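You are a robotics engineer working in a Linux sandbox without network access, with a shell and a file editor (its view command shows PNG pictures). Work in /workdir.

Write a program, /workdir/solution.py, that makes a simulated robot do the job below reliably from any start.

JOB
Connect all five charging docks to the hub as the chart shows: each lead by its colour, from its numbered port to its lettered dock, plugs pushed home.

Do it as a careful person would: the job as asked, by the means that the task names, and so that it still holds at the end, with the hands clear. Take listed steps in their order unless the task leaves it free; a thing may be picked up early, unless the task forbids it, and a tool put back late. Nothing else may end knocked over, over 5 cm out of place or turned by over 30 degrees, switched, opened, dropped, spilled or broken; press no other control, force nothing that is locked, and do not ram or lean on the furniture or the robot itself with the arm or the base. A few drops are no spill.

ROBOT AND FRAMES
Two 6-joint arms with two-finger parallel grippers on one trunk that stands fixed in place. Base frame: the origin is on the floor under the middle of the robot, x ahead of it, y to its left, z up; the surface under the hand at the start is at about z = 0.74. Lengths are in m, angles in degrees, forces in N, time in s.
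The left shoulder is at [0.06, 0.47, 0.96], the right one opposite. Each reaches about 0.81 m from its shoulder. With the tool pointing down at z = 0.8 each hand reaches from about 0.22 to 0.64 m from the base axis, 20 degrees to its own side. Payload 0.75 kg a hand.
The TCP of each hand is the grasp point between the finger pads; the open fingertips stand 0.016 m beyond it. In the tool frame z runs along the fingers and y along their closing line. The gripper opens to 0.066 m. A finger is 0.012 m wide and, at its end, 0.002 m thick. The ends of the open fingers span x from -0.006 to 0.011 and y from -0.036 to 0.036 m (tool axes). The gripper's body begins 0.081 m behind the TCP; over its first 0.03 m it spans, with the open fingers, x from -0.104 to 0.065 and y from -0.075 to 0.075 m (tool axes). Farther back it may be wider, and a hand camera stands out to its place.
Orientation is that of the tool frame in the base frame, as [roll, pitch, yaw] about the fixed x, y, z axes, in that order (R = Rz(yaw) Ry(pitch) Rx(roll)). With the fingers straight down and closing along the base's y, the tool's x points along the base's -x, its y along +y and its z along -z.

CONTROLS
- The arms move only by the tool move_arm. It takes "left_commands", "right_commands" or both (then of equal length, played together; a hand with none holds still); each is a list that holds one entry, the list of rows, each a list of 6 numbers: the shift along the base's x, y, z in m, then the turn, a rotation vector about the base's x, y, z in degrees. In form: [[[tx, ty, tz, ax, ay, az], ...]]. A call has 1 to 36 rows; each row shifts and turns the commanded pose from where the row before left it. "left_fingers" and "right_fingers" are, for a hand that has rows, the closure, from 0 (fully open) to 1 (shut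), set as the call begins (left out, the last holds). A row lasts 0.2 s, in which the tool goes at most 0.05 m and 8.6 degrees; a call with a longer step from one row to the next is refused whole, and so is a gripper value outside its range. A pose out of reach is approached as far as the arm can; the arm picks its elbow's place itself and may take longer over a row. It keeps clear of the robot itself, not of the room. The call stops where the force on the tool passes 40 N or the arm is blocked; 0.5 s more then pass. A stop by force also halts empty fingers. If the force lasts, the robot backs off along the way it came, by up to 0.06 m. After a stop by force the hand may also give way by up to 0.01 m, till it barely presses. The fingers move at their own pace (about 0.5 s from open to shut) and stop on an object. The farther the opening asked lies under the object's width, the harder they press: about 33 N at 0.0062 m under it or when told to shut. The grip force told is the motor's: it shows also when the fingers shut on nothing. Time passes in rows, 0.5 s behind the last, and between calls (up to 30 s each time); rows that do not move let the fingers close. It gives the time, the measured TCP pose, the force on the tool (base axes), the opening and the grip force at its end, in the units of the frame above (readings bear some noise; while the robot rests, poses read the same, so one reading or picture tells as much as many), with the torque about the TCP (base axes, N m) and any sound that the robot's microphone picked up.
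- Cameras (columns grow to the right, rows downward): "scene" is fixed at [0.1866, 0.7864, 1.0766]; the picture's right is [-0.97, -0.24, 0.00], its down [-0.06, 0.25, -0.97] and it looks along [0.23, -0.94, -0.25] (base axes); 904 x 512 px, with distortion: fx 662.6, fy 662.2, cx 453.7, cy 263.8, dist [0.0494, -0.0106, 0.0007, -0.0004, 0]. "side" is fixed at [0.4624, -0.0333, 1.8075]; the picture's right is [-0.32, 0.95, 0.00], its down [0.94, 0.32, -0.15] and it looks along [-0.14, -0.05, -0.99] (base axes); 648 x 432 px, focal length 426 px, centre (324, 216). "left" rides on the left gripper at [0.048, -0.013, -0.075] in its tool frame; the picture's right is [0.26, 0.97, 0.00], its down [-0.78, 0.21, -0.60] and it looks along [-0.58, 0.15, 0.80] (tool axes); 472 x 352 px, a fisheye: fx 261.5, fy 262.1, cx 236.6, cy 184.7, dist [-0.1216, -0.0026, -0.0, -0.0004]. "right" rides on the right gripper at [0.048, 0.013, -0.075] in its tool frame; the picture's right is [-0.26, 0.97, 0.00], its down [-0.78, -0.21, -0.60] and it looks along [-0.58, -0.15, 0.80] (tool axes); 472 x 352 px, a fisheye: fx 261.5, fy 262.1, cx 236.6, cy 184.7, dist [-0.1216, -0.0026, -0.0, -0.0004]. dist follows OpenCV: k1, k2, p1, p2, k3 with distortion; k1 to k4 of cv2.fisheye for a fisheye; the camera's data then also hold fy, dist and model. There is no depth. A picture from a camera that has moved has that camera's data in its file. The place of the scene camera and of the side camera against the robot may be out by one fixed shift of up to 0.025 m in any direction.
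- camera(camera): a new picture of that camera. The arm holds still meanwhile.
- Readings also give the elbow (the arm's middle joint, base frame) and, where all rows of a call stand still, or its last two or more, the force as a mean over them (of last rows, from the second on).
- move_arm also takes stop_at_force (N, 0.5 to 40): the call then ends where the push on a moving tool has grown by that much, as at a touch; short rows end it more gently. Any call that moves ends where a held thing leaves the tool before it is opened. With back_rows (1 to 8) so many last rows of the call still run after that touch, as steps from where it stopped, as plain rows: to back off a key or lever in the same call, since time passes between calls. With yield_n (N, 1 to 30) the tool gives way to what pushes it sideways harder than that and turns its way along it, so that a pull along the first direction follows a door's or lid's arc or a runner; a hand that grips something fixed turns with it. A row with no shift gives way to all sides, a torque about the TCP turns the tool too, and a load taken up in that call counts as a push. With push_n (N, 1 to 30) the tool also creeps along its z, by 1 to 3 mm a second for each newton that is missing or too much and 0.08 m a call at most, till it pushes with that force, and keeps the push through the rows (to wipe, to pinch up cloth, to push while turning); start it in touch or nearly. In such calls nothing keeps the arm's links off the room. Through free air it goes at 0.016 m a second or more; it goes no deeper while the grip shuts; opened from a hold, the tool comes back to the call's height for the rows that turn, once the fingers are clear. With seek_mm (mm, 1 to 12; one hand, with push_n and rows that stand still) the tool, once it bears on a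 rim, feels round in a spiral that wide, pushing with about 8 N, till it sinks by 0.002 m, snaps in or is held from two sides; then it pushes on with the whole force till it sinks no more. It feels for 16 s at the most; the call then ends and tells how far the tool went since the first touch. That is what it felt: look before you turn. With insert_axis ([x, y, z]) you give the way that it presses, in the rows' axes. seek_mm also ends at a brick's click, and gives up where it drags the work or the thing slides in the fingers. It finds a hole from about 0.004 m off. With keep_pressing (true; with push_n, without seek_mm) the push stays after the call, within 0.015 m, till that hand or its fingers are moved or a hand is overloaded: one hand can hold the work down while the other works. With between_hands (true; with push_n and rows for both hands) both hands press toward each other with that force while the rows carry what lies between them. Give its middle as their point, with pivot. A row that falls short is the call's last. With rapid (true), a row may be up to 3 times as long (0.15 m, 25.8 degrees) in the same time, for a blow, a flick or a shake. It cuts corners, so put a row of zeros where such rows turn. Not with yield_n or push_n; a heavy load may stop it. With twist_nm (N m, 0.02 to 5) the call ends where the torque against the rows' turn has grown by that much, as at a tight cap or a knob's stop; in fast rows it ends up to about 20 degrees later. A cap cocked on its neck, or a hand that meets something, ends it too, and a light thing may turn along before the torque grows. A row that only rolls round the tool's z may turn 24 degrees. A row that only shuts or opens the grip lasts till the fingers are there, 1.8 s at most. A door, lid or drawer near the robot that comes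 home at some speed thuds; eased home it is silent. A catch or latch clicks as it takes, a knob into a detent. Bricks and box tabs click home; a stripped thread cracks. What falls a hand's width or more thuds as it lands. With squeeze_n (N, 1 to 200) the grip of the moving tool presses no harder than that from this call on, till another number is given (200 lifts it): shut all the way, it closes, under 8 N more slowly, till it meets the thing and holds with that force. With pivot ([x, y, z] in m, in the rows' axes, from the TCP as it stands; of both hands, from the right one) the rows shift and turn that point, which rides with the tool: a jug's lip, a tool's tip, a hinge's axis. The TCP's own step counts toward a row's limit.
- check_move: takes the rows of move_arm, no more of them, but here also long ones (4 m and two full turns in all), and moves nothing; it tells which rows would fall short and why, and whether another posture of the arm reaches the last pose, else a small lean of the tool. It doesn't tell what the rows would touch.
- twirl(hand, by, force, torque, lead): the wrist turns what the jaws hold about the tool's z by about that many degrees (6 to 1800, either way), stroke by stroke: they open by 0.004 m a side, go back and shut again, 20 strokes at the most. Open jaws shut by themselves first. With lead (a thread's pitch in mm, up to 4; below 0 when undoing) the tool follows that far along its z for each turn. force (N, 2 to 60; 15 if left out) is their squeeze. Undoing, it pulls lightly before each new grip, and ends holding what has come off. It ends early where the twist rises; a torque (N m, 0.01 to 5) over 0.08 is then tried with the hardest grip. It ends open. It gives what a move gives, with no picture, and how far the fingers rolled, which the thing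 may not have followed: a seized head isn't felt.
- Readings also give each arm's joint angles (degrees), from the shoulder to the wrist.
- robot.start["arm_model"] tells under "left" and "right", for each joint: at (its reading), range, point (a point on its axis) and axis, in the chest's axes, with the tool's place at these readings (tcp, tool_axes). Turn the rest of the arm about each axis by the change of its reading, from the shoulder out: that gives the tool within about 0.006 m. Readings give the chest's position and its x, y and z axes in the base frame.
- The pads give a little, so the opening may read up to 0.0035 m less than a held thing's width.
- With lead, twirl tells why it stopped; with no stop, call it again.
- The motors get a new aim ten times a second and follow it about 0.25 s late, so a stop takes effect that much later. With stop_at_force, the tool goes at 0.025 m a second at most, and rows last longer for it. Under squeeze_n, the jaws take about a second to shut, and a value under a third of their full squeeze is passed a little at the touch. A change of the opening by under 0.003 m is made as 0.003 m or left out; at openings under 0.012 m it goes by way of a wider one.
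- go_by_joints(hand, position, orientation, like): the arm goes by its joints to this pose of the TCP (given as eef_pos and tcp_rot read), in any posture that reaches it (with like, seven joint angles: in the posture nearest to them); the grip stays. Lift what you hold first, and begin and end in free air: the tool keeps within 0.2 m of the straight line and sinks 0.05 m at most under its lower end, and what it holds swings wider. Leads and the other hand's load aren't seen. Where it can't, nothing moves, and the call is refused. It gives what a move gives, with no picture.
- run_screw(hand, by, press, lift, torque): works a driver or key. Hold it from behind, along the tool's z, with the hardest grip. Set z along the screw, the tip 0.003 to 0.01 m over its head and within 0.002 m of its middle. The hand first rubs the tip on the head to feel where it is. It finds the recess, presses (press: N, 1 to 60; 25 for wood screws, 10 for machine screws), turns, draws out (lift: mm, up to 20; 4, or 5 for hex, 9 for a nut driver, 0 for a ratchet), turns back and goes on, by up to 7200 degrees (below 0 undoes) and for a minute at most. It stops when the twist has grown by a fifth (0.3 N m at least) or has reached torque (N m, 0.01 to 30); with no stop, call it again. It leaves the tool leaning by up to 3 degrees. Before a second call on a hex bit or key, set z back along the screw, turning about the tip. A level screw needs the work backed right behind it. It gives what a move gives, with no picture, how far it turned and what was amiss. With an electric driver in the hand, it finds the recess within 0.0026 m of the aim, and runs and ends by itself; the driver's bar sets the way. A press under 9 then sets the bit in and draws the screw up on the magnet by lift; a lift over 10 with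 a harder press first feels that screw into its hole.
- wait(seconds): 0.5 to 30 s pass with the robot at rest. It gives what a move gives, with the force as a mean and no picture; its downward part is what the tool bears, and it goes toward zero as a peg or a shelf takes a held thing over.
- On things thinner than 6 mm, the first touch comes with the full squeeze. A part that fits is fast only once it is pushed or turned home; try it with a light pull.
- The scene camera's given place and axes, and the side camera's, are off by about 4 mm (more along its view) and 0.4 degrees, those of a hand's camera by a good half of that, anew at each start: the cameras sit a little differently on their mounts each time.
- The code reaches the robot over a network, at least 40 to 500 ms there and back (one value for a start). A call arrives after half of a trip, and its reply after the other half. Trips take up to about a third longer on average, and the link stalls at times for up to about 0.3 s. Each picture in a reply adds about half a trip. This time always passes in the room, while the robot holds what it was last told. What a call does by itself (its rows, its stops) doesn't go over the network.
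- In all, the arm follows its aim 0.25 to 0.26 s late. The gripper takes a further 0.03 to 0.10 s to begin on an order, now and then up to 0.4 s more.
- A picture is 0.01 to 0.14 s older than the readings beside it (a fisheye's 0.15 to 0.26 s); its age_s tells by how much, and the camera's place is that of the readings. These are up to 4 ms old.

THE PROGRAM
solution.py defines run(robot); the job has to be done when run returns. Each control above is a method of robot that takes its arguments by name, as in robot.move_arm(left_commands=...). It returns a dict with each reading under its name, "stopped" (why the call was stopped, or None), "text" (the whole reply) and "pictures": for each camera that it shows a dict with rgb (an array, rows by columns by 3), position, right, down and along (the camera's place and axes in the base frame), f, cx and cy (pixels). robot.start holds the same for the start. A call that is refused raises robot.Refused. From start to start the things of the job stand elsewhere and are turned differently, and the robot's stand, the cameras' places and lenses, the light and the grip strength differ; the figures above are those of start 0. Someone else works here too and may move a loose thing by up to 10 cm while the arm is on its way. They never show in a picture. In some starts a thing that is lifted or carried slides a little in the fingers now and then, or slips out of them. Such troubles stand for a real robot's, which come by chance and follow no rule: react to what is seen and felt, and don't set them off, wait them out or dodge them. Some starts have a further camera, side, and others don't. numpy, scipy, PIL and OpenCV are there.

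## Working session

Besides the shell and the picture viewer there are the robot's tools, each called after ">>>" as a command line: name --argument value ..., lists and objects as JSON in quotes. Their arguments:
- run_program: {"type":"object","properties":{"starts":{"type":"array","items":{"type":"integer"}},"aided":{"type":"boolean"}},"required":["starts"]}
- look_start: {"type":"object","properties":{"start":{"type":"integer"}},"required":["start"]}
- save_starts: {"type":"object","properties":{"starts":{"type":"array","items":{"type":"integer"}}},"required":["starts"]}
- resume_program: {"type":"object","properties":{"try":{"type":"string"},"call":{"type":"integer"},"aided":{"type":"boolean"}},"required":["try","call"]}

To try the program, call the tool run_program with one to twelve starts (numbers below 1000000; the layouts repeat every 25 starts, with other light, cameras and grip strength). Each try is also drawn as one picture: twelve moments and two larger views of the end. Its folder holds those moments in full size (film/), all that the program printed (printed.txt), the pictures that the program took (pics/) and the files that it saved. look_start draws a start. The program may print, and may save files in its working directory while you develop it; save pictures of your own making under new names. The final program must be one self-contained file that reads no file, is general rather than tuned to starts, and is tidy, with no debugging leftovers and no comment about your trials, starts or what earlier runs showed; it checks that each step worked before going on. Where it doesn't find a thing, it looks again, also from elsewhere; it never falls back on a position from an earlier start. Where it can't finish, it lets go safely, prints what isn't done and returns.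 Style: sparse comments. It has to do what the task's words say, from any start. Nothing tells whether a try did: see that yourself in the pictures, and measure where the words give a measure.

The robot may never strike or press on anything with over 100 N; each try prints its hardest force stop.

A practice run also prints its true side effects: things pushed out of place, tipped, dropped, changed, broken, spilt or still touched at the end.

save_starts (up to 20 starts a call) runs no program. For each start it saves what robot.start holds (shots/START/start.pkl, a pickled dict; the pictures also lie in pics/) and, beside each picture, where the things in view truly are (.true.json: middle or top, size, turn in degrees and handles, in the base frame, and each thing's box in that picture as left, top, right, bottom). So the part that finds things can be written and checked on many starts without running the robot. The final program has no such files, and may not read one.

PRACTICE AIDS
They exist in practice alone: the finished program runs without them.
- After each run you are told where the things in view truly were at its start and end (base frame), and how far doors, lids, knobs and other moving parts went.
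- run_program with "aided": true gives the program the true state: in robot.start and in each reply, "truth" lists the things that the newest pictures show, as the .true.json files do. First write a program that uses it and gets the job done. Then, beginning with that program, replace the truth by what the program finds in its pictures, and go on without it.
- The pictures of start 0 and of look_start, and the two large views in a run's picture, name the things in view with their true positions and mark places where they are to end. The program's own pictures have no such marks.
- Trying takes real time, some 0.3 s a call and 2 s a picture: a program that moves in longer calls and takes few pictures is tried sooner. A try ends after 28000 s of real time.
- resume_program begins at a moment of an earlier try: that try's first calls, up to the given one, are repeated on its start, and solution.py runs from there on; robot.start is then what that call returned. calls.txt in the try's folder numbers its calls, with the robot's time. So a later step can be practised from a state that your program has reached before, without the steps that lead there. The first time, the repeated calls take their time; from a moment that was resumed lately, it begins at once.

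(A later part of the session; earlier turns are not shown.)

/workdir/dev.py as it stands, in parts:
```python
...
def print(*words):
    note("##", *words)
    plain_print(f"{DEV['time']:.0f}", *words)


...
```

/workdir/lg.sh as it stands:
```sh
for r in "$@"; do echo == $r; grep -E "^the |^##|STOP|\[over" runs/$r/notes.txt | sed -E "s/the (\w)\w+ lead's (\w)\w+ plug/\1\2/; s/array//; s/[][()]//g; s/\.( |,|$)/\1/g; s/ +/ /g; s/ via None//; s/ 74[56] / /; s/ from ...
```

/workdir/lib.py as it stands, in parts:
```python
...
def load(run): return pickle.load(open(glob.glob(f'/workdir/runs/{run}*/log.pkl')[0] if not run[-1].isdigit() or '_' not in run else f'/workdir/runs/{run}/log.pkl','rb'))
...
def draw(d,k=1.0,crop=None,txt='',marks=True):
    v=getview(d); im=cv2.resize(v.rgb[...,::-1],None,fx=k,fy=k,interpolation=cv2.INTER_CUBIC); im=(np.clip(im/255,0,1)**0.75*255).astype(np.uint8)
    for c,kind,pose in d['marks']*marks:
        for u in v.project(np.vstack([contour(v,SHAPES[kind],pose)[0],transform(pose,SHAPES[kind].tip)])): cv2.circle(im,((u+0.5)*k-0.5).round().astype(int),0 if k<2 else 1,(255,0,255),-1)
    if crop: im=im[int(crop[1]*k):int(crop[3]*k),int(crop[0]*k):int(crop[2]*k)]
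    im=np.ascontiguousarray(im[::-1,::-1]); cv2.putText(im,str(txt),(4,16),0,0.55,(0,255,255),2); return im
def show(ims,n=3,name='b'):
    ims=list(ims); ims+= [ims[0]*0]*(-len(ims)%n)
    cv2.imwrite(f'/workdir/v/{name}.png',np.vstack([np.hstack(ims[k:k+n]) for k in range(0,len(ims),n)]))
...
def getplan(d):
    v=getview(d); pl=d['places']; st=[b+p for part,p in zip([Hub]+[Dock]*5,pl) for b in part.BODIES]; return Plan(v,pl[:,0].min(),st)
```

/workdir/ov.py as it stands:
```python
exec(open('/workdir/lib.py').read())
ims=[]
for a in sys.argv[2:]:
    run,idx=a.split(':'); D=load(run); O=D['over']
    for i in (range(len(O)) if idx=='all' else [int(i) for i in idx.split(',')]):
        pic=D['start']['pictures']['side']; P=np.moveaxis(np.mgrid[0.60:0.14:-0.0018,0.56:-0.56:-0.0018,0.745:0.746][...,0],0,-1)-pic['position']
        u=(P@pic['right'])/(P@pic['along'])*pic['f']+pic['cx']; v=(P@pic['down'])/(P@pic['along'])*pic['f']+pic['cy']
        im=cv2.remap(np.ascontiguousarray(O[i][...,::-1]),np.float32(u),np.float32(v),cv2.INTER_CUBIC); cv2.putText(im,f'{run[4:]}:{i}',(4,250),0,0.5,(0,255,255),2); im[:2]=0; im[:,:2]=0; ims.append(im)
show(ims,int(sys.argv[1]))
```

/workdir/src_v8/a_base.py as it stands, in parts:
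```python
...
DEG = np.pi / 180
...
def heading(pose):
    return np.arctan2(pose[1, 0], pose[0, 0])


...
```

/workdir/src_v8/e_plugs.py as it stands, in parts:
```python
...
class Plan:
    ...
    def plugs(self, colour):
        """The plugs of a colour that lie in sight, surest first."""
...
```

>>> run_program --starts '[186,193,199,153,155,156,157,158]' --aided false

```text
start 186: the program ran to its end; ended at 707 s after 566 calls; force stops 0; side effects: none; picture: runs/033_start186/film.png
truly, at the start (base frame, m): red lead middle [0.337, 0.148, 0.743]; red flat plug middle [0.459, 0.137, 0.745], turned -112.0 degrees; red round plug middle [0.424, 0.055, 0.746], turned -116.0 degrees; blue lead middle [0.262, -0.306, 0.742]; blue flat plug middle [0.351, -0.219, 0.745], turned -67.0 degrees; blue round plug middle [0.387, -0.301, 0.746], turned -67.0 degrees; yellow lead middle [0.294, -0.052, 0.742]; yellow flat plug middle [0.414, -0.02, 0.745], turned -96.0 degrees; yellow round plug middle [0.405, -0.109, 0.746], turned -96.0 degrees; green lead middle [0.354, 0.185, 0.743]; green flat plug middle [0.414, 0.295, 0.745], turned -50.0 degrees; green round plug middle [0.472, 0.226, 0.746], turned -52.0 degrees; white lead middle [0.365, -0.179, 0.744]; white flat plug middle [0.477, -0.125, 0.745], turned -86.0 degrees; white round plug middle [0.483, -0.214, 0.746], turned -86.0 degrees; docked battery middle [0.572, -0.175, 0.805], turned -90.0 degrees
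truly, at the end (base frame, m): red lead middle [0.431, 0.139, 0.758]; red flat plug middle [0.511, 0.031, 0.774], turned -90.0 degrees; red round plug middle [0.511, 0.25, 0.773], turned -90.0 degrees; blue lead middle [0.425, 0.075, 0.768]; blue flat plug middle [0.51, -0.041, 0.774], turned -90.0 degrees; blue round plug middle [0.511, 0.16, 0.774], turned -90.0 degrees; yellow lead middle [0.41, -0.056, 0.753]; yellow flat plug middle [0.51, 0.067, 0.774], turned -90.0 degrees; yellow round plug middle [0.511, -0.175, 0.773], turned -90.0 degrees; green lead middle [0.413, -0.134, 0.757]; green flat plug middle [0.511, -0.005, 0.774], turned -90.0 degrees; green round plug middle [0.511, -0.265, 0.774], turned -89.0 degrees; white lead middle [0.419, -0.216, 0.756]; white flat plug middle [0.51, -0.077, 0.774], turned -90.0 degrees; white round plug middle [0.511, -0.355, 0.774], turned -90.0 degrees; docked battery middle [0.572, -0.355, 0.805], turned -90.0 degrees
707 calls 566 time 706.6 cpu 77.016287794

start 193: the program ran to its end; ended at 772 s after 606 calls; force stops 0; side effects: none; picture: runs/033_start193/film.png
truly, at the start (base frame, m): red lead middle [0.362, 0.081, 0.743]; red flat plug middle [0.472, 0.134, 0.745], turned -87.0 degrees; red round plug middle [0.485, 0.044, 0.746], turned -89.0 degrees; blue lead middle [0.273, -0.13, 0.742]; blue flat plug middle [0.395, -0.104, 0.745], turned -99.0 degrees; blue round plug middle [0.382, -0.193, 0.746], turned -99.0 degrees; yellow lead middle [0.362, 0.056, 0.742]; yellow flat plug middle [0.485, 0.09, 0.745], turned -94.0 degrees; yellow round plug middle [0.471, 0.001, 0.746], turned -94.0 degrees; green lead middle [0.342, 0.321, 0.742]; green flat plug middle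 [0.466, 0.305, 0.745], turned -118.0 degrees; green round plug middle [0.424, 0.225, 0.746], turned -118.0 degrees; white lead middle [0.349, -0.131, 0.743]; white flat plug middle [0.466, -0.097, 0.745], turned -92.0 degrees; white round plug middle [0.464, -0.187, 0.746], turned -92.0 degrees; docked battery middle [0.572, 0.26, 0.805], turned -90.0 degrees
truly, at the end (base frame, m): red lead middle [0.425, 0.253, 0.768]; red flat plug middle [0.51, 0.131, 0.774], turned -90.0 degrees; red round plug middle [0.51, 0.35, 0.774], turned -90.0 degrees; blue lead middle [0.422, 0.168, 0.769]; blue flat plug middle [0.511, 0.059, 0.774], turned -90.0 degrees; blue round plug middle [0.511, 0.26, 0.774], turned -90.0 degrees; yellow lead middle [0.41, 0.046, 0.753]; yellow flat plug middle [0.51, 0.167, 0.774], turned -90.0 degrees; yellow round plug middle [0.511, -0.075, 0.773], turned -90.0 degrees; green lead middle [0.413, -0.035, 0.757]; green flat plug middle [0.511, 0.095, 0.774], turned -90.0 degrees; green round plug middle [0.511, -0.165, 0.774], turned -90.0 degrees; white lead middle [0.418, -0.113, 0.756]; white flat plug middle [0.51, 0.023, 0.774], turned -90.0 degrees; white round plug middle [0.511, -0.255, 0.774], turned -90.0 degrees; docked battery middle [0.572, 0.35, 0.805], turned -90.0 degrees
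404 the red lead's flat plug has to be taken another way
772 calls 606 time 771.8 cpu 85.617556719

start 199: the program ran to its end; ended at 903 s after 537 calls; force stops 0; side effects: none; picture: runs/033_start199/film.png
truly, at the start (base frame, m): red lead middle [0.278, 0.112, 0.742]; red flat plug middle [0.402, 0.121, 0.745], turned -107.0 degrees; red round plug middle [0.377, 0.035, 0.746], turned -107.0 degrees; blue lead middle [0.336, -0.232, 0.743]; blue flat plug middle [0.462, -0.212, 0.745], turned -99.0 degrees; blue round plug middle [0.438, -0.299, 0.746], turned -96.0 degrees; yellow lead middle [0.321, -0.044, 0.742]; yellow flat plug middle [0.444, -0.027, 0.745], turned -103.0 degrees; yellow round plug middle [0.424, -0.115, 0.746], turned -103.0 degrees; green lead middle [0.331, 0.157, 0.744]; green flat plug middle [0.413, 0.227, 0.745], turned -54.0 degrees; green round plug middle [0.466, 0.154, 0.746], turned -54.0 degrees; white lead middle [0.296, -0.233, 0.743]; white flat plug middle [0.392, -0.155, 0.745], turned -77.0 degrees; white round plug middle [0.426, -0.253, 0.746], turned -80.0 degrees; docked battery middle [0.572, 0.16, 0.805], turned -90.0 degrees
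truly, at the end (base frame, m): red lead middle [0.437, 0.17, 0.764]; red flat plug middle [0.51, 0.031, 0.774], turned -91.0 degrees; red round plug middle [0.511, 0.25, 0.774], turned -90.0 degrees; blue lead middle [0.426, 0.058, 0.758]; blue flat plug middle [0.51, -0.041, 0.774], turned -91.0 degrees; blue round plug middle [0.511, 0.16, 0.774], turned -90.0 degrees; yellow lead middle [0.41, -0.055, 0.754]; yellow flat plug middle [0.51, 0.067, 0.774], turned -90.0 degrees; yellow round plug middle [0.511, -0.175, 0.774], turned -90.0 degrees; green lead middle [0.417, -0.123, 0.759]; green flat plug middle [0.511, -0.005, 0.774], turned -90.0 degrees; white lead middle [0.418, -0.216, 0.757]; white flat plug middle [0.51, -0.077, 0.774], turned -90.0 degrees; white round plug middle [0.51, -0.355, 0.775], turned -90.0 degrees; docked battery middle [0.572, -0.355, 0.805], turned -90.0 degrees; docked battery middle [0.572, -0.265, 0.805], turned -90.0 degrees
525 the blue lead's flat plug is not where it was
583 the blue lead's flat plug is not where it was
903 calls 537 time 903.1 cpu 71.885300682

start 153: the program ran to its end; ended at 676 s after 482 calls; force stops 0; side effects: none; picture: runs/033_start153/film.png
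truly, at the start (base frame, m): red lead middle [0.259, 0.095, 0.743]; red flat plug middle [0.384, 0.104, 0.745], turned -106.0 degrees; red round plug middle [0.357, 0.019, 0.746], turned -108.0 degrees; blue lead middle [0.346, -0.319, 0.744]; blue flat plug middle [0.472, -0.34, 0.745], turned -120.0 degrees; blue round plug middle [0.424, -0.414, 0.746], turned -122.0 degrees; yellow lead middle [0.357, 0.081, 0.742]; yellow flat plug middle [0.475, 0.104, 0.745], turned -104.0 degrees; yellow round plug middle [0.468, 0.014, 0.746], turned -100.0 degrees; green lead middle [0.36, 0.344, 0.742]; green flat plug middle [0.482, 0.375, 0.745], turned -97.0 degrees; green round plug middle [0.471, 0.286, 0.746], turned -97.0 degrees; white lead middle [0.34, -0.256, 0.742]; white flat plug middle [0.437, -0.175, 0.745], turned -72.0 degrees; white round plug middle [0.465, -0.261, 0.746], turned -73.0 degrees; docked battery middle [0.572, -0.175, 0.805], turned -90.0 degrees
truly, at the end (base frame, m): red lead middle [0.426, 0.152, 0.768]; red flat plug middle [0.51, 0.031, 0.774], turned -90.0 degrees; red round plug middle [0.511, 0.25, 0.774], turned -90.0 degrees; blue lead middle [0.424, 0.073, 0.768]; blue flat plug middle [0.51, -0.041, 0.773], turned -91.0 degrees; blue round plug middle [0.511, 0.16, 0.774], turned -90.0 degrees; yellow lead middle [0.41, -0.055, 0.754]; yellow flat plug middle [0.51, 0.067, 0.774], turned -90.0 degrees; yellow round plug middle [0.511, -0.175, 0.774], turned -89.0 degrees; green lead middle [0.413, -0.133, 0.758]; green flat plug middle [0.51, -0.005, 0.774], turned -90.0 degrees; green round plug middle [0.511, -0.265, 0.774], turned -91.0 degrees; white lead middle [0.418, -0.216, 0.754]; white flat plug middle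 [0.51, -0.077, 0.774], turned -90.0 degrees; white round plug middle [0.51, -0.355, 0.773], turned -90.0 degrees; docked battery middle [0.572, -0.355, 0.805], turned -90.0 degrees
276 the fingers have come down on something beside the yellow lead's round plug
611 the green lead's round plug is not where it was
676 calls 482 time 676.4 cpu 62.085596478

start 155: the program ran to its end; ended at 816 s after 508 calls; force stops 0; side effects: none; picture: runs/033_start155/film.png
truly, at the start (base frame, m): red lead middle [0.3, 0.078, 0.742]; red flat plug middle [0.408, 0.141, 0.745], turned -81.0 degrees; red round plug middle [0.423, 0.052, 0.746], turned -81.0 degrees; blue lead middle [0.253, -0.218, 0.742]; blue flat plug middle [0.379, -0.218, 0.745], turned -111.0 degrees; blue round plug middle [0.347, -0.302, 0.746], turned -111.0 degrees; yellow lead middle [0.328, -0.074, 0.742]; yellow flat plug middle [0.429, -0.001, 0.745], turned -75.0 degrees; yellow round plug middle [0.453, -0.087, 0.746], turned -75.0 degrees; green lead middle [0.381, 0.351, 0.742]; green flat plug middle [0.506, 0.338, 0.745], turned -117.0 degrees; green round plug middle [0.466, 0.257, 0.746], turned -117.0 degrees; white lead middle [0.333, -0.181, 0.744]; white flat plug middle [0.447, -0.139, 0.745], turned -90.0 degrees; white round plug middle [0.447, -0.229, 0.746], turned -90.0 degrees; docked battery middle [0.572, -0.265, 0.805], turned -90.0 degrees
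truly, at the end (base frame, m): red lead middle [0.435, 0.166, 0.766]; red flat plug middle [0.51, 0.031, 0.774], turned -90.0 degrees; red round plug middle [0.511, 0.25, 0.773], turned -90.0 degrees; blue lead middle [0.426, 0.078, 0.767]; blue flat plug middle [0.51, -0.041, 0.774], turned -90.0 degrees; blue round plug middle [0.511, 0.16, 0.774], turned -89.0 degrees; yellow lead middle [0.41, -0.055, 0.754]; yellow flat plug middle [0.511, 0.067, 0.774], turned -90.0 degrees; yellow round plug middle [0.511, -0.175, 0.774], turned -90.0 degrees; green lead middle [0.413, -0.134, 0.758]; green flat plug middle [0.51, -0.005, 0.774], turned -90.0 degrees; green round plug middle [0.511, -0.265, 0.774], turned -90.0 degrees; white lead middle [0.419, -0.216, 0.755]; white flat plug middle [0.51, -0.077, 0.774], turned -90.0 degrees; white round plug middle [0.511, -0.355, 0.774], turned -90.0 degrees; docked battery middle [0.572, -0.355, 0.805], turned -90.0 degrees
440 the red lead's round plug is not where it was
816 calls 508 time 815.7 cpu 68.178816254

start 156: the program ran to its end; ended at 1816 s after 986 calls; force stops 0; side effects: none; picture: runs/033_start156/film.png
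truly, at the start (base frame, m): red lead middle [0.283, 0.036, 0.742]; red flat plug middle [0.366, 0.129, 0.745], turned -63.0 degrees; red round plug middle [0.407, 0.049, 0.746], turned -63.0 degrees; blue lead middle [0.33, -0.301, 0.742]; blue flat plug middle [0.453, -0.327, 0.745], turned -123.0 degrees; blue round plug middle [0.404, -0.403, 0.746], turned -123.0 degrees; yellow lead middle [0.32, -0.104, 0.742]; yellow flat plug middle [0.401, -0.009, 0.745], turned -61.0 degrees; yellow round plug middle [0.444, -0.087, 0.746], turned -61.0 degrees; green lead middle [0.322, 0.364, 0.742]; green flat plug middle [0.442, 0.327, 0.745], turned -128.0 degrees; green round plug middle [0.386, 0.256, 0.746], turned -128.0 degrees; white lead middle [0.273, -0.175, 0.743]; white flat plug middle [0.339, -0.069, 0.745], turned -53.0 degrees; white round plug middle [0.394, -0.14, 0.746], turned -53.0 degrees; docked battery middle [0.572, 0.16, 0.805], turned -90.0 degrees
truly, at the end (base frame, m): red lead middle [0.406, 0.144, 0.761]; red flat plug middle [0.51, 0.031, 0.774], turned 90.0 degrees; red round plug middle [0.511, 0.25, 0.774], turned 91.0 degrees; blue lead middle [0.422, 0.072, 0.764]; blue flat plug middle [0.51, -0.041, 0.774], turned -90.0 degrees; blue round plug middle [0.511, 0.16, 0.774], turned -90.0 degrees; yellow lead middle [0.41, -0.054, 0.754]; yellow flat plug middle [0.51, 0.067, 0.774], turned -89.0 degrees; yellow round plug middle [0.511, -0.175, 0.774], turned -90.0 degrees; green lead middle [0.413, -0.133, 0.757]; green flat plug middle [0.51, -0.005, 0.774], turned -90.0 degrees; white lead middle [0.33, -0.065, 0.744]; white flat plug middle [0.429, -0.153, 0.747], turned -111.0 degrees; white round plug middle [0.325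, -0.175, 0.746], turned -163.0 degrees; docked battery middle [0.572, -0.355, 0.805], turned -90.0 degrees; docked battery middle [0.572, -0.265, 0.805], turned -90.0 degrees
ed as far as the arm can: row 19 (row 19: the arm would meet the robot's body; short by 0.006 m and 6.0 degrees)
936 the left arm was stopped: out of reach
941 the white lead's round plug does not show from close by
966 the white lead's flat plug cannot be taken up
1193 the white lead's flat plug does not show from close by
1216 the grip on the white lead's flat plug is not right (10.6 mm)
1232 the grip on the white lead's flat plug is not right (10.6 mm)
1247 the grip on the white lead's flat plug is not right (10.6 mm)
1264 the grip on the white lead's flat plug is not right (10.6 mm)
1275 the white lead's round plug is not where it was
1278 the white lead's round plug is not where it was
1280 the white lead's round plug is not where it was
1283 the white lead's round plug is not where it was
1285 the white lead's round plug is not where it was
1287 the white lead's round plug is not where it was
1290 the white lead's round plug is not where it was
1292 the white lead's round plug is not where it was
1295 the white lead's round plug is not where it was
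1297 the white lead's round plug is not where it was
1299 the white lead's round plug is not where it was
1302 the white lead's round plug is not where it was
1304 the white lead's round plug is not where it was
1306 the white lead's round plug is not where it was
1309 the white lead's round plug is not where it was
1311 the white lead's round plug is not where it was
1314 the white lead's round plug is not where it was
1316 the white lead's round plug is not where it was
1318 the white lead's round plug is not where it was
1321 the white lead's round plug is not where it was
1323 the white lead's round plug is not where it was
1325 the white lead's round plug is not where it was
1328 the white lead's round plug is not where it was
1330 the white lead's round plug is not where it was
1332 the white lead's round plug is not where it was
1335 the white lead's round plug is not where it was
1337 the white lead's round plug is not where it was
1340 the white lead's round plug is not where it was
1343 the white lead's round plug is not where it was
1345 the white lead's round plug is not where it was
1816 not done: the red lead's round plug is not home
1816 not done: the yellow lead's flat plug is not home
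1816 not done: the blue lead's round plug is not home
1816 not done: the white lead's flat plug is not home
1816 not done: the white lead's round plug is not home
1816 calls 986 time 1815.5 cpu 183.638618238

start 157: the program ran to its end; ended at 662 s after 468 calls; force stops 0; side effects: none; picture: runs/033_start157/film.png
truly, at the start (base frame, m): red lead middle [0.334, 0.077, 0.743]; red flat plug middle [0.444, 0.137, 0.745], turned -83.0 degrees; red round plug middle [0.455, 0.048, 0.746], turned -85.0 degrees; blue lead middle [0.313, -0.343, 0.742]; blue flat plug middle [0.438, -0.339, 0.745], turned -109.0 degrees; blue round plug middle [0.408, -0.424, 0.746], turned -109.0 degrees; yellow lead middle [0.321, 0.04, 0.742]; yellow flat plug middle [0.434, 0.094, 0.745], turned -84.0 degrees; yellow round plug middle [0.442, 0.004, 0.746], turned -85.0 degrees; green lead middle [0.282, 0.227, 0.742]; green flat plug middle [0.402, 0.262, 0.745], turned -94.0 degrees; green round plug middle [0.395, 0.173, 0.746], turned -94.0 degrees; white lead middle [0.325, -0.124, 0.742]; white flat plug middle [0.437, -0.068, 0.745], turned -84.0 degrees; white round plug middle [0.446, -0.158, 0.746], turned -84.0 degrees; docked battery middle [0.572, 0.16, 0.805], turned -90.0 degrees
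truly, at the end (base frame, m): red lead middle [0.431, 0.139, 0.759]; red flat plug middle [0.51, 0.031, 0.774], turned -91.0 degrees; red round plug middle [0.511, 0.25, 0.774], turned -90.0 degrees; blue lead middle [0.426, 0.078, 0.768]; blue flat plug middle [0.51, -0.041, 0.774], turned -90.0 degrees; blue round plug middle [0.511, 0.16, 0.774], turned -90.0 degrees; yellow lead middle [0.41, -0.055, 0.755]; yellow flat plug middle [0.511, 0.067, 0.774], turned -90.0 degrees; yellow round plug middle [0.511, -0.175, 0.774], turned -90.0 degrees; green lead middle [0.413, -0.134, 0.757]; green flat plug middle [0.51, -0.005, 0.774], turned -90.0 degrees; green round plug middle [0.511, -0.265, 0.774], turned -90.0 degrees; white lead middle [0.418, -0.216, 0.755]; white flat plug middle [0.51, -0.078, 0.774], turned -90.0 degrees; white round plug middle [0.511, -0.355, 0.774], turned -90.0 degrees; docked battery middle [0.572, -0.355, 0.805], turned -90.0 degrees
662 calls 468 time 661.6 cpu 58.942725118

start 158: the program ran to its end; ended at 1017 s after 568 calls; force stops 0; side effects: none; picture: runs/033_start158/film.png
truly, at the start (base frame, m): red lead middle [0.308, -0.056, 0.742]; red flat plug middle [0.395, 0.035, 0.745], turned -68.0 degrees; red round plug middle [0.428, -0.043, 0.746], turned -62.0 degrees; blue lead middle [0.348, -0.372, 0.742]; blue flat plug middle [0.455, -0.307, 0.745], turned -79.0 degrees; blue round plug middle [0.472, -0.395, 0.746], turned -79.0 degrees; yellow lead middle [0.342, -0.06, 0.743]; yellow flat plug middle [0.46, -0.007, 0.745], turned -91.0 degrees; yellow round plug middle [0.456, -0.099, 0.746], turned -81.0 degrees; green lead middle [0.361, 0.34, 0.742]; green flat plug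 middle [0.485, 0.322, 0.745], turned -119.0 degrees; green round plug middle [0.442, 0.243, 0.746], turned -119.0 degrees; white lead middle [0.289, -0.282, 0.742]; white flat plug middle [0.365, -0.183, 0.745], turned -58.0 degrees; white round plug middle [0.413, -0.259, 0.746], turned -58.0 degrees; docked battery middle [0.572, -0.175, 0.805], turned -90.0 degrees
truly, at the end (base frame, m): red lead middle [0.43, 0.162, 0.766]; red flat plug middle [0.51, 0.031, 0.774], turned -90.0 degrees; red round plug middle [0.511, 0.25, 0.774], turned -90.0 degrees; blue lead middle [0.427, 0.079, 0.767]; blue flat plug middle [0.51, -0.041, 0.774], turned -90.0 degrees; blue round plug middle [0.511, 0.16, 0.774], turned -90.0 degrees; yellow lead middle [0.41, -0.055, 0.753]; yellow flat plug middle [0.51, 0.067, 0.774], turned -90.0 degrees; yellow round plug middle [0.51, -0.175, 0.773], turned -90.0 degrees; green lead middle [0.413, -0.134, 0.758]; green flat plug middle [0.51, -0.005, 0.774], turned -90.0 degrees; green round plug middle [0.511, -0.265, 0.774], turned -90.0 degrees; white lead middle [0.418, -0.216, 0.755]; white flat plug middle [0.51, -0.077, 0.774], turned -90.0 degrees; white round plug middle [0.51, -0.355, 0.773], turned -90.0 degrees; docked battery middle [0.572, -0.355, 0.805], turned -90.0 degrees
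522 the red lead's round plug does not show from close by
1016 calls 568 time 1016.3 cpu 79.931670521
```

```bash
cd /workdir; bash lg.sh 033_start156 | cut -c1-130 | uniq | awk '!(/wr is not where/ && n++>3) && !(/^wr E/ && m++>14)' | head -90; python3 ov.py 3 033_start156:0,1,2,3,4,5,6,7,8,9,10,11
```

```text
== 033_start156

wf 5 R8 340 -70 35 via 279, 30, 38 @0
rr A L22 405 48 28 via 439, 100, 0 @1
yf 1 R22 399 -10 29 via 319, 80, 42 @2
wr E R22 393 -141 16 via 399, -220, 0 @3
wf 5 R8 290 28 49 via 279, -180, 38 @4
yf 1 L22 320 80 44
## yf is not where it was
yf 1 L15 285 17 67 @5
wf 5 R8 315 -166 16 via 279, -200, 41
## wf is not where it was
yr C R22 433 -101 16 @6
wf 5 R22 356 -117 -39
## wf is not where it was
wf 5 R22 363 -98 125
## wf is not where it was
wf 5 R28 364 -99 123
## wf is not where it was
wf 5 R22 363 -98 121
## wf is not where it was
wr E L8 180 589 -176 via 319, 350, 0
## !! Lhand out of reach, approached as far as the arm can: row 19 row 19: the arm would meet the ro
## the Larm was stopped: out of reach
wr E L8 180 589 -176 via 319, 350, 0
## wr does not show close by
## wf cannot be taken up
gf 3 L8 440 326 -36 via 439, 460, 0 @7
gr D L8 385 255 -40 via 399, 390, 0 @8
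rr A L22 441 106 32 via 439, 220, 0 @9
rf 2 L22 364 130 20 via 439, 160, 0 @10
rr A L22 422 214 23 via 439, 220, 0 @11
rf 2 L22 433 163 -28 via 439, 300, 0 @12
wf 5 R15 365 -98 125
## wf does not show close by
wf 5 R28 372 -214 -28
## the grip on wf is not R10.6 mm
wf 5 R22 375 -214 -28
## the grip on wf is not R10.6 mm
wf 5 R15 373 -215 -29
## the grip on wf is not R10.6 mm
wf 5 R34 373 -215 -29
## the grip on wf is not R10.6 mm
wr E L22 180 589 175 via 319, -70, 0
## wr is not where it was
wr E L22 180 589 175 via 319, -70, 0
## wr is not where it was
wr E L22 180 589 175 via 319, -70, 0
## wr is not where it was
wr E L22 180 589 175 via 319, -70, 0
## wr is not where it was
wr E L22 180 589 175 via 319, -70, 0
wr E L22 180 589 175 via 319, -70, 0
wr E L22 180 589 175 via 319, -70, 0
wr E L22 180 589 175 via 319, -70, 0
wr E L22 180 589 175 via 319, -70, 0
wr E L22 180 589 175 via 319, -70, 0
wr E L22 180 589 175 via 319, -70, 0
wr E L22 180 589 175 via 319, -70, 0
rf 2 L28 434 305 11 @13
rr A L15 431 253 -37 @14
bf 4 R15 452 -327 -32 via 319, -90, 52 @15
br B R22 403 -405 -32 via 319, -160, 0 @16
bf 4 R22 316 -93 28 @17
br B R22 319 -174 -33 via 319, -110, -70 @18
br B L22 322 -107 -68 @19
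gr D L8 398 390 4 via 319, 160, -59 @20
gf 3 L8 438 460 3 via 319, 230, 0 @21
gr D L22 313 165 -17 via 319, -50, -25 @22
gf 3 L46 321 226 35 @23
gr D R22 305 -65 -52 @24
## not done: rr is not home
## not done: yf is not home
## not done: br is not home
## not done: wf is not home
## not done: wr is not home
## calls 986 time 1815.5 cpu 183.6
```

View /workdir/v/b.png

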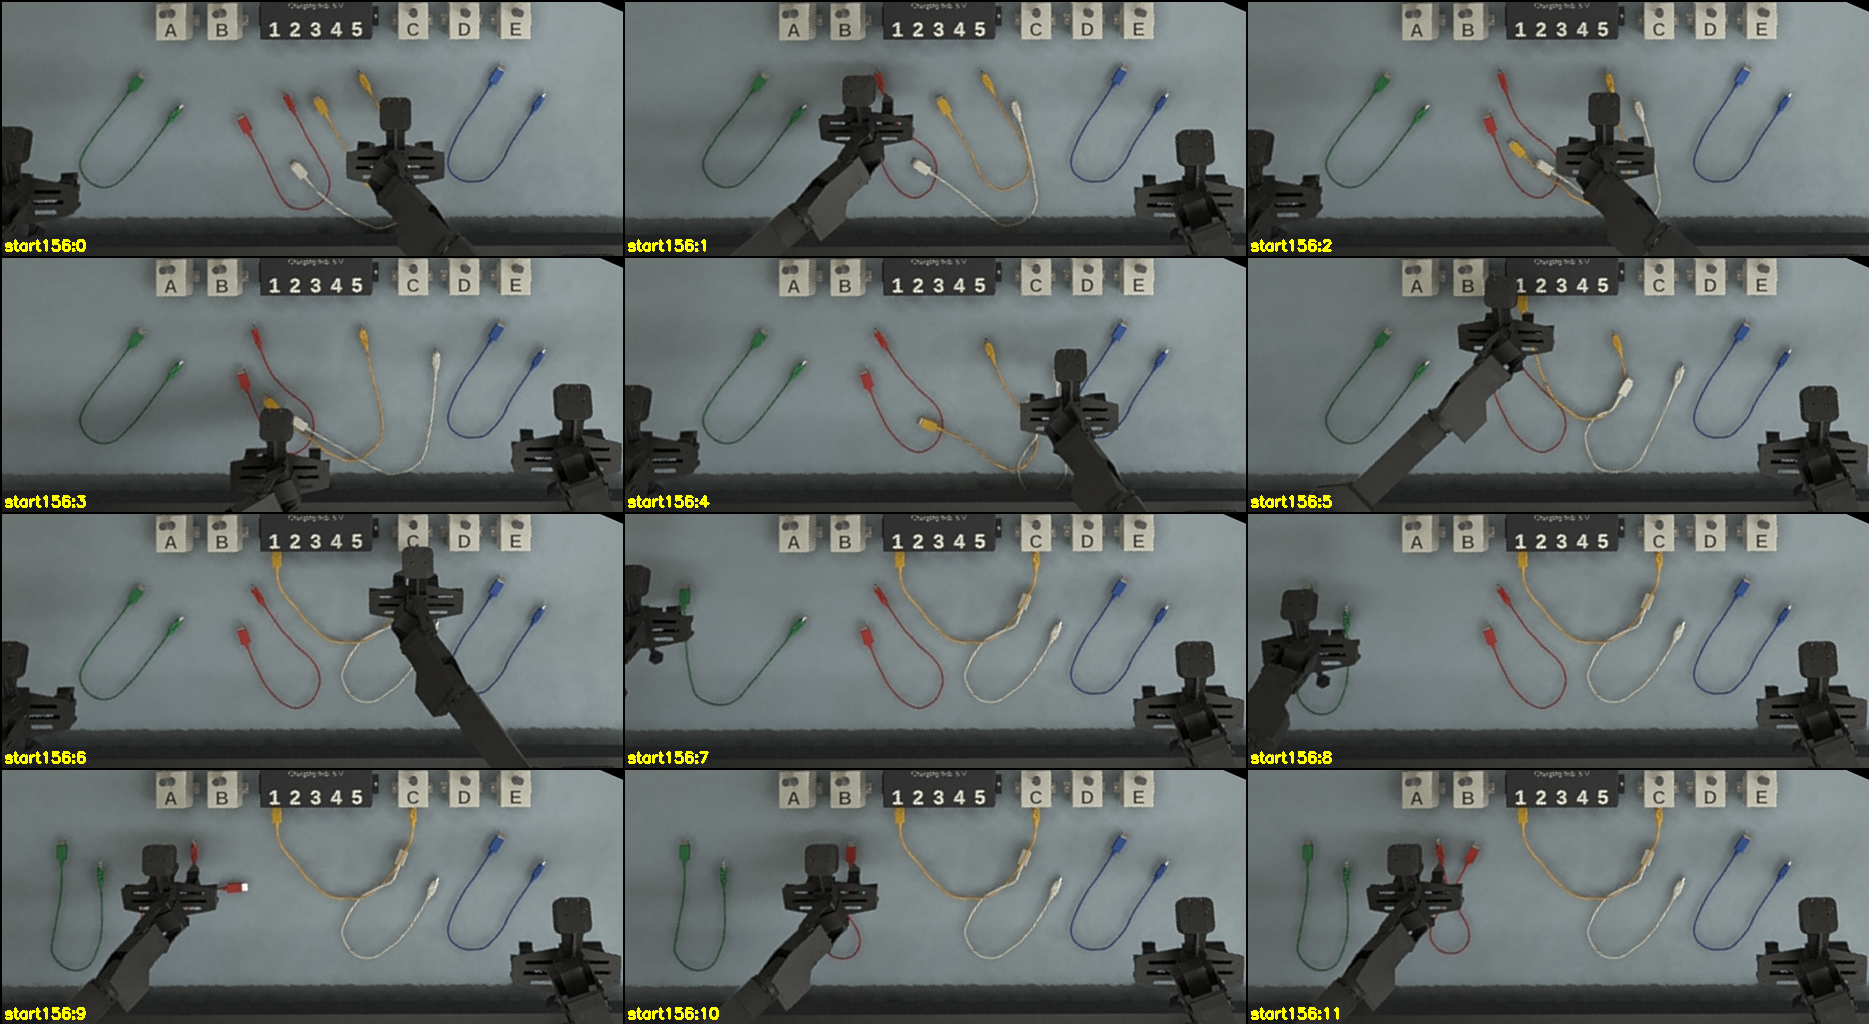

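```bash
cd /workdir; awk '/over 6\]/{f=1} /over 7\]/{f=0} f' runs/033_start156/notes.txt | cut -c1-150 | awk '/\[view/{printf "%s ", $2; next} {print ""; print}' | head -50; sed -n 69,175p src/e_plugs.py
```

```text
      [over 6]

the white lead's flat plug 5 right 22 from [ 356. -117.  745.] -39 via None
62 
## the white lead's flat plug is not where it was
63 64 65 66 67 68 69 70 71 72 73 74 75 76 77 78 79 80 81 82 
the white lead's flat plug 5 right 22 from [363. -98. 746.] 125 via None
83 
## the white lead's flat plug is not where it was
84 85 86 87 88 89 90 91 92 93 94 95 96 97 98 99 100 101 102 103 
the white lead's flat plug 5 right 28 from [364. -99. 746.] 123 via None
104 
## the white lead's flat plug is not where it was
105 106 107 108 109 110 111 112 113 114 115 116 117 118 119 120 121 122 123 124 
the white lead's flat plug 5 right 22 from [363. -98. 746.] 121 via None
125 
## the white lead's flat plug is not where it was
126 127 128 129 130 131 132 133 134 135 136 137 138 139 140 141 142 143 144 145 146 147 148 149 150 151 152 153 154 155 156 157 158 159 160 161 162 163 164 165 166 167 168 169 
the white lead's round plug E left 8 from [180. 589. 746.] -176 via (array([319., 350.]), 0)

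##       !! left hand out of reach, approached as far as the arm can: row 19 (row 19: the arm would meet the robot's body; short by 0.006 m and 6.0 de
170 
## the left arm was stopped: out of reach

the white lead's round plug E left 8 from [180. 589. 746.] -176 via (array([319., 350.]), 0)
171 
  locate round score 0.65 det 2.2 share 0.23 clutter 65 [180.3 590.9 745.9] -178.5 roll 0.0 moved [ 0.3  1.9 -0.1]

## the white lead's round plug does not show from close by
172 173 174 175 176 
## the white lead's flat plug cannot be taken up
177 178 179 180 181 182 183 184 185 186 187 188 189 190 
the green lead's flat plug 3 left 8 from [440. 326. 745.] -36 via (array([439., 460.]), 0)
191 
  locate flat score 0.83 det 6.0 share 0.87 clutter 0 [439.9 325.3 744.8] -38.0 roll 0.0 moved [-0.1 -0.7 -0.2]
192 
  locate flat score 0.84 det 8.8 share 0.86 clutter 0 [440.5 325.6 744.5] -38.0 roll 0.0 moved [ 0.5  0.6 -0.5]

  cover 8

  down [-0.3  0.   0.5] [-6.7  2.6  6.1]
193 
  inspect share 0.87 [-0.9  0.2 -0.4  0.2  1.  -1. ] w 15.8
194 195 class Plan:
    """A view of the table before the row, redrawn from above at the height of lying plugs, a millimetre to a pixel."""
    CORNER = np.array([0.15, -0.62, TABLE + 5.5 * MM])
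    GRID = np.moveaxis(np.mgrid[:450, :1240, :1][..., 0], 0, -1) * MM + CORNER
    HALF, SLACK = 46, 10

    def __init__(self, view, front, standing):
        self.view = view
        uv = view.project(self.GRID)
        self.rgb = rgb = sample(view.rgb, uv)
        distance = np.linalg.norm(self.GRID - view.eye, axis=-1)
        self.detail = np.float32((view.eye[2] - TABLE) ** 0.5 / distance ** 1.5)
        self.valid = sample(view.free * ~view.cover(standing, 1), uv) > 0.99
        self.valid &= (self.detail > 1.5) & (view.eye[2] - TABLE > 0.25 * distance) & (self.GRID[..., 0] < front + 0.01)
        bare = rgb[self.valid & (self.GRID[..., 0] > 0.24) & (np.abs(self.GRID[..., 1]) < 0.45)]
        self.neutral = np.median(bare[::7], axis=0) if len(bare) > 1500 else None
        self.colours = {colour: np.zeros(self.valid.shape, np.float32) for colour in TINTS}
        if self.neutral is None:
            self.valid[:] = False
            return
        around = np.float32(cv2.medianBlur(np.where(self.valid[..., None], rgb, self.neutral).astype(np.uint8), 61))
        for colour, layer in self.colours.items():
            layer[self.valid] = likeness(rgb[self.valid], around[self.valid] if colour == "white" else self.neutral, colour)
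        fringes = cv2.dilate(np.maximum(self.colours["red"], self.colours["yellow"]), np.ones((7, 7)))
        lighter = rgb[..., 0] / (around[..., 0] + 1) + 0.3 * ramp(self.detail, 3, 4.2)
        self.colours["white"] *= ramp(lighter, 0.88, 1.08) * ramp(fringes, 0.5, 0.1)

    @classmethod
    def cells(cls, points):
        return (np.asarray(points)[..., 1::-1] - cls.CORNER[1::-1]) / MM

    def at(self, layer, points):
        return sample(np.float32(layer), self.cells(points))

    def overlooks(self, sighting):
        """Whether a plug would show here at least as well as it did."""
        ring = transform(sighting.pose, box((-36, -12, 0), (20, 12, 0)) * MM)
        return (self.at(self.valid, ring).min() > 0.99 and ring[:, 0].min() > Chain.RAIL[0]
                and self.at(self.detail, sighting.place) > min(3.5, sighting.detail))

    def crossings(self, first, second):
        """Where two leads cross, each place with a value: above 0 if the first runs unbroken, below 0 if the second."""
        layers = [blur(self.colours[colour], 1.5) for colour in (first, second)]
        cells = np.argwhere(np.min([cv2.dilate(layer, np.ones((15, 15))) for layer in layers], axis=0) > 0.3)[:, ::-1]
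        if not len(cells):
            return []
        angles, found = np.arange(0, 180, 7.5) * DEG, []
        ways = np.c_[np.cos(angles), np.sin(angles)]
        rays = ways[:, None, None] * np.array([[-14, -11, -8], [8, 11, 14]])[..., None]
        runs = np.array([sample(layer, cells[:, None, None, None] + rays).mean(3).prod(2) ** 0.5 for layer in layers])
        clarity = runs.max(2).prod(0) * ramp(np.abs(np.sin(np.subtract(*angles[runs.argmax(2)]))), 0.2, 0.6)
        while clarity.max() > 0.1:
            best = clarity.argmax()
            grid = cells[best] + np.moveaxis(np.mgrid[-12:12.1:0.5, -12:12.1:0.5], 0, -1) @ ways[runs[:, best].argmax(1)]
            contrast = sample(self.rgb, grid)
            contrast -= np.median(contrast, axis=(0, 1))
            looks = [np.average(contrast, (0, 1), sample(layer, grid) ** 3 + 1e-6) for layer in layers]
            one, other = np.moveaxis(contrast @ np.linalg.pinv(looks), -1, 0)[:, 10:-10, 10:-10]
            lead = np.clip(one.max(1).min(), 0, 1) - np.clip(other.max(0).min(), 0, 1)
            found.append((self.GRID[cells[best, 1], cells[best, 0], :2], float(lead * ramp(clarity[best], 0.1, 0.4))))
            clarity[np.linalg.norm(cells - cells[best], axis=1) < 25] = 0
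        return found

    def stencils(self, shape, pose, shaded):
        """Where a plug at this pose shows, with or without its shaded side, and a band round it."""
        whole, lit = np.zeros((2, 6 * self.HALF + 3, 6 * self.HALF + 3), np.uint8)
        for body in shape.bodies + [shape.stub]:
            rays = transform(pose, body) - self.view.eye
            hits = self.view.eye + rays * (self.CORNER[2] - self.view.eye[2]) / rays[:, 2:]
            corners = np.int32(3 * (self.cells(hits) - self.cells(pose[:3, 3]) + self.HALF) + 1.5)
            cv2.fillConvexPoly(whole, cv2.convexHull(corners), 1)
            cv2.fillConvexPoly(lit, cv2.convexHull(corners[shaded | (body[:, 2] > 0.4 * body[:, 2].max())]), 1)
        band = cv2.dilate(whole, np.ones((37, 37))) - whole
        return [cv2.resize(np.float32(mask), (2 * self.HALF + 1,) * 2, interpolation=cv2.INTER_AREA) for mask in (lit, band)]

    def match(self, shape, window, place, yaw, shadings):
        """The best score of a plug of this shape near a place and a heading, and its pose."""
        def trial(pose, shaded):
            lit, band = self.stencils(shape, pose, shaded)
            inside, around = (cv2.matchTemplate(window, mask, cv2.TM_CCORR) for mask in (lit, band))
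            scores = inside / (lit.sum() + around)
            step = np.array(np.unravel_index(scores.argmax(), scores.shape)) - self.SLACK
            return scores.max(), shifted(pose, np.r_[step, 0] * MM)

        for turns in (range(-24, 25, 8), (-3, 0, 3)):
            score, pose = max((trial(shape.lying(*place[:2], yaw + turn * DEG), shaded)
                               for turn in turns for shaded in shadings), key=itemgetter(0))
            yaw = heading(pose)
        return score, pose

    def plugs(self, colour):
        """The plugs of a colour that lie in sight, surest first."""
        margin, layer, found = self.HALF + self.SLACK, self.colours[colour], []
        hidden = np.max([~self.valid] + [other for other in self.colours.values() if other is not layer], axis=0)
        evidence = np.pad(np.maximum(layer, 0.4 * hidden), margin, constant_values=0.4)
        thickness = blur(layer, 7) * (blur(layer, 3) > 0.7)
        cable = cv2.dilate(layer, np.ones((3, 3)))
        yaws = np.arange(0, 360, 4) * DEG
        rays = np.c_[np.cos(yaws), np.sin(yaws), 0 * yaws][:, None] * np.arange(16, 37)[:, None] * -MM
        for _ in range(5):
            row, column = np.unravel_index(thickness.argmax(), thickness.shape)
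            if thickness[row, column] < 0.35:
                break
            cv2.circle(thickness, (int(column), int(row)), 20, 0, -1)
            place, detail = self.GRID[row, column], self.detail[row, column]
            tails = self.at(cable, place + rays).mean(1)
            if tails.max() > 0.45:
```

```bash
cd /workdir; sed -n 175,192p src/e_plugs.py; cat > w1.py <<'EOF'
exec(open('/workdir/lib.py').read())
D=load('033_start156'); V=D['views']
first=next(i for i,v in enumerate(V) if any(p[1,3]>0.55 for p in v['seen'].values()))-1; print('phantom from',first)
ims=[]
for i in (62,63,83,first):
    d=V[i]; pl=getplan(d); ims.append(cv2.resize(draw(d,1,None,i,False),(560,420)))
    print(i,[(s.kind,(s.place*1000).round(),round(heading(s.pose)/DEG),round(s.score,2),round(float(s.detail),1)) for s in pl.plugs('white')])
for i in (62,63,83):
    pl=getplan(V[i]); c=np.dstack([pl.colours['white'],np.maximum(pl.colours['white'],pl.colours['yellow']),np.maximum(pl.colours['white'],pl.colours['yellow'])])*200+55*pl.valid[...,None]
    ims.append(cv2.resize(np.uint8(c[70:370,300:700][::-1,::-1]),(560,420)))
show(ims,4)
EOF
python3 w1.py
```

```text
            if tails.max() > 0.45:
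                window = evidence[row:, column:][:2 * margin + 1, :2 * margin + 1]
                # The shaded side of a white plug may pass for white only from close by.
                shadings = [False] * (colour == "white") + [True] * bool(colour != "white" or detail > 3)
                fits = {kind: self.match(shape, window, place, yaws[tails.argmax()], shadings) for kind, shape in SHAPES.items()}
                score, pose = max(fits.values(), key=itemgetter(0))
                slant = (place - self.view.eye) @ pose[:3, 1] / (self.view.eye[2] - TABLE)
                flatness = (fits["flat"][0] - fits["round"][0]) * detail / (1 + (slant / 0.4) ** 2)
                found.append(Sighting(colour, pose, score, detail, flatness))
        found = sorted((s for s in found if s.score > 0.58), key=lambda s: -s.score)
        return [s for k, s in enumerate(found) if all(np.linalg.norm(s.place - t.place) > 16 * MM for t in found[:k])]


def contour(view, shape, pose):
    """Points on the plug's silhouette, with their tangents and outward directions."""
    bodies, pieces = [transform(pose, body) for body in shape.bodies + [shape.stub]], []
    for index, body in enumerate(bodies[:-1]):
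        ring = view.outline(body)
phantom from 162
62 []
63 [('round', array([ 374., -214.,  746.]), -27, np.float32(0.82), 3.6)]
83 []
162 [('flat', array([282., 597., 745.]), 176, np.float32(0.63), 2.2)]
```

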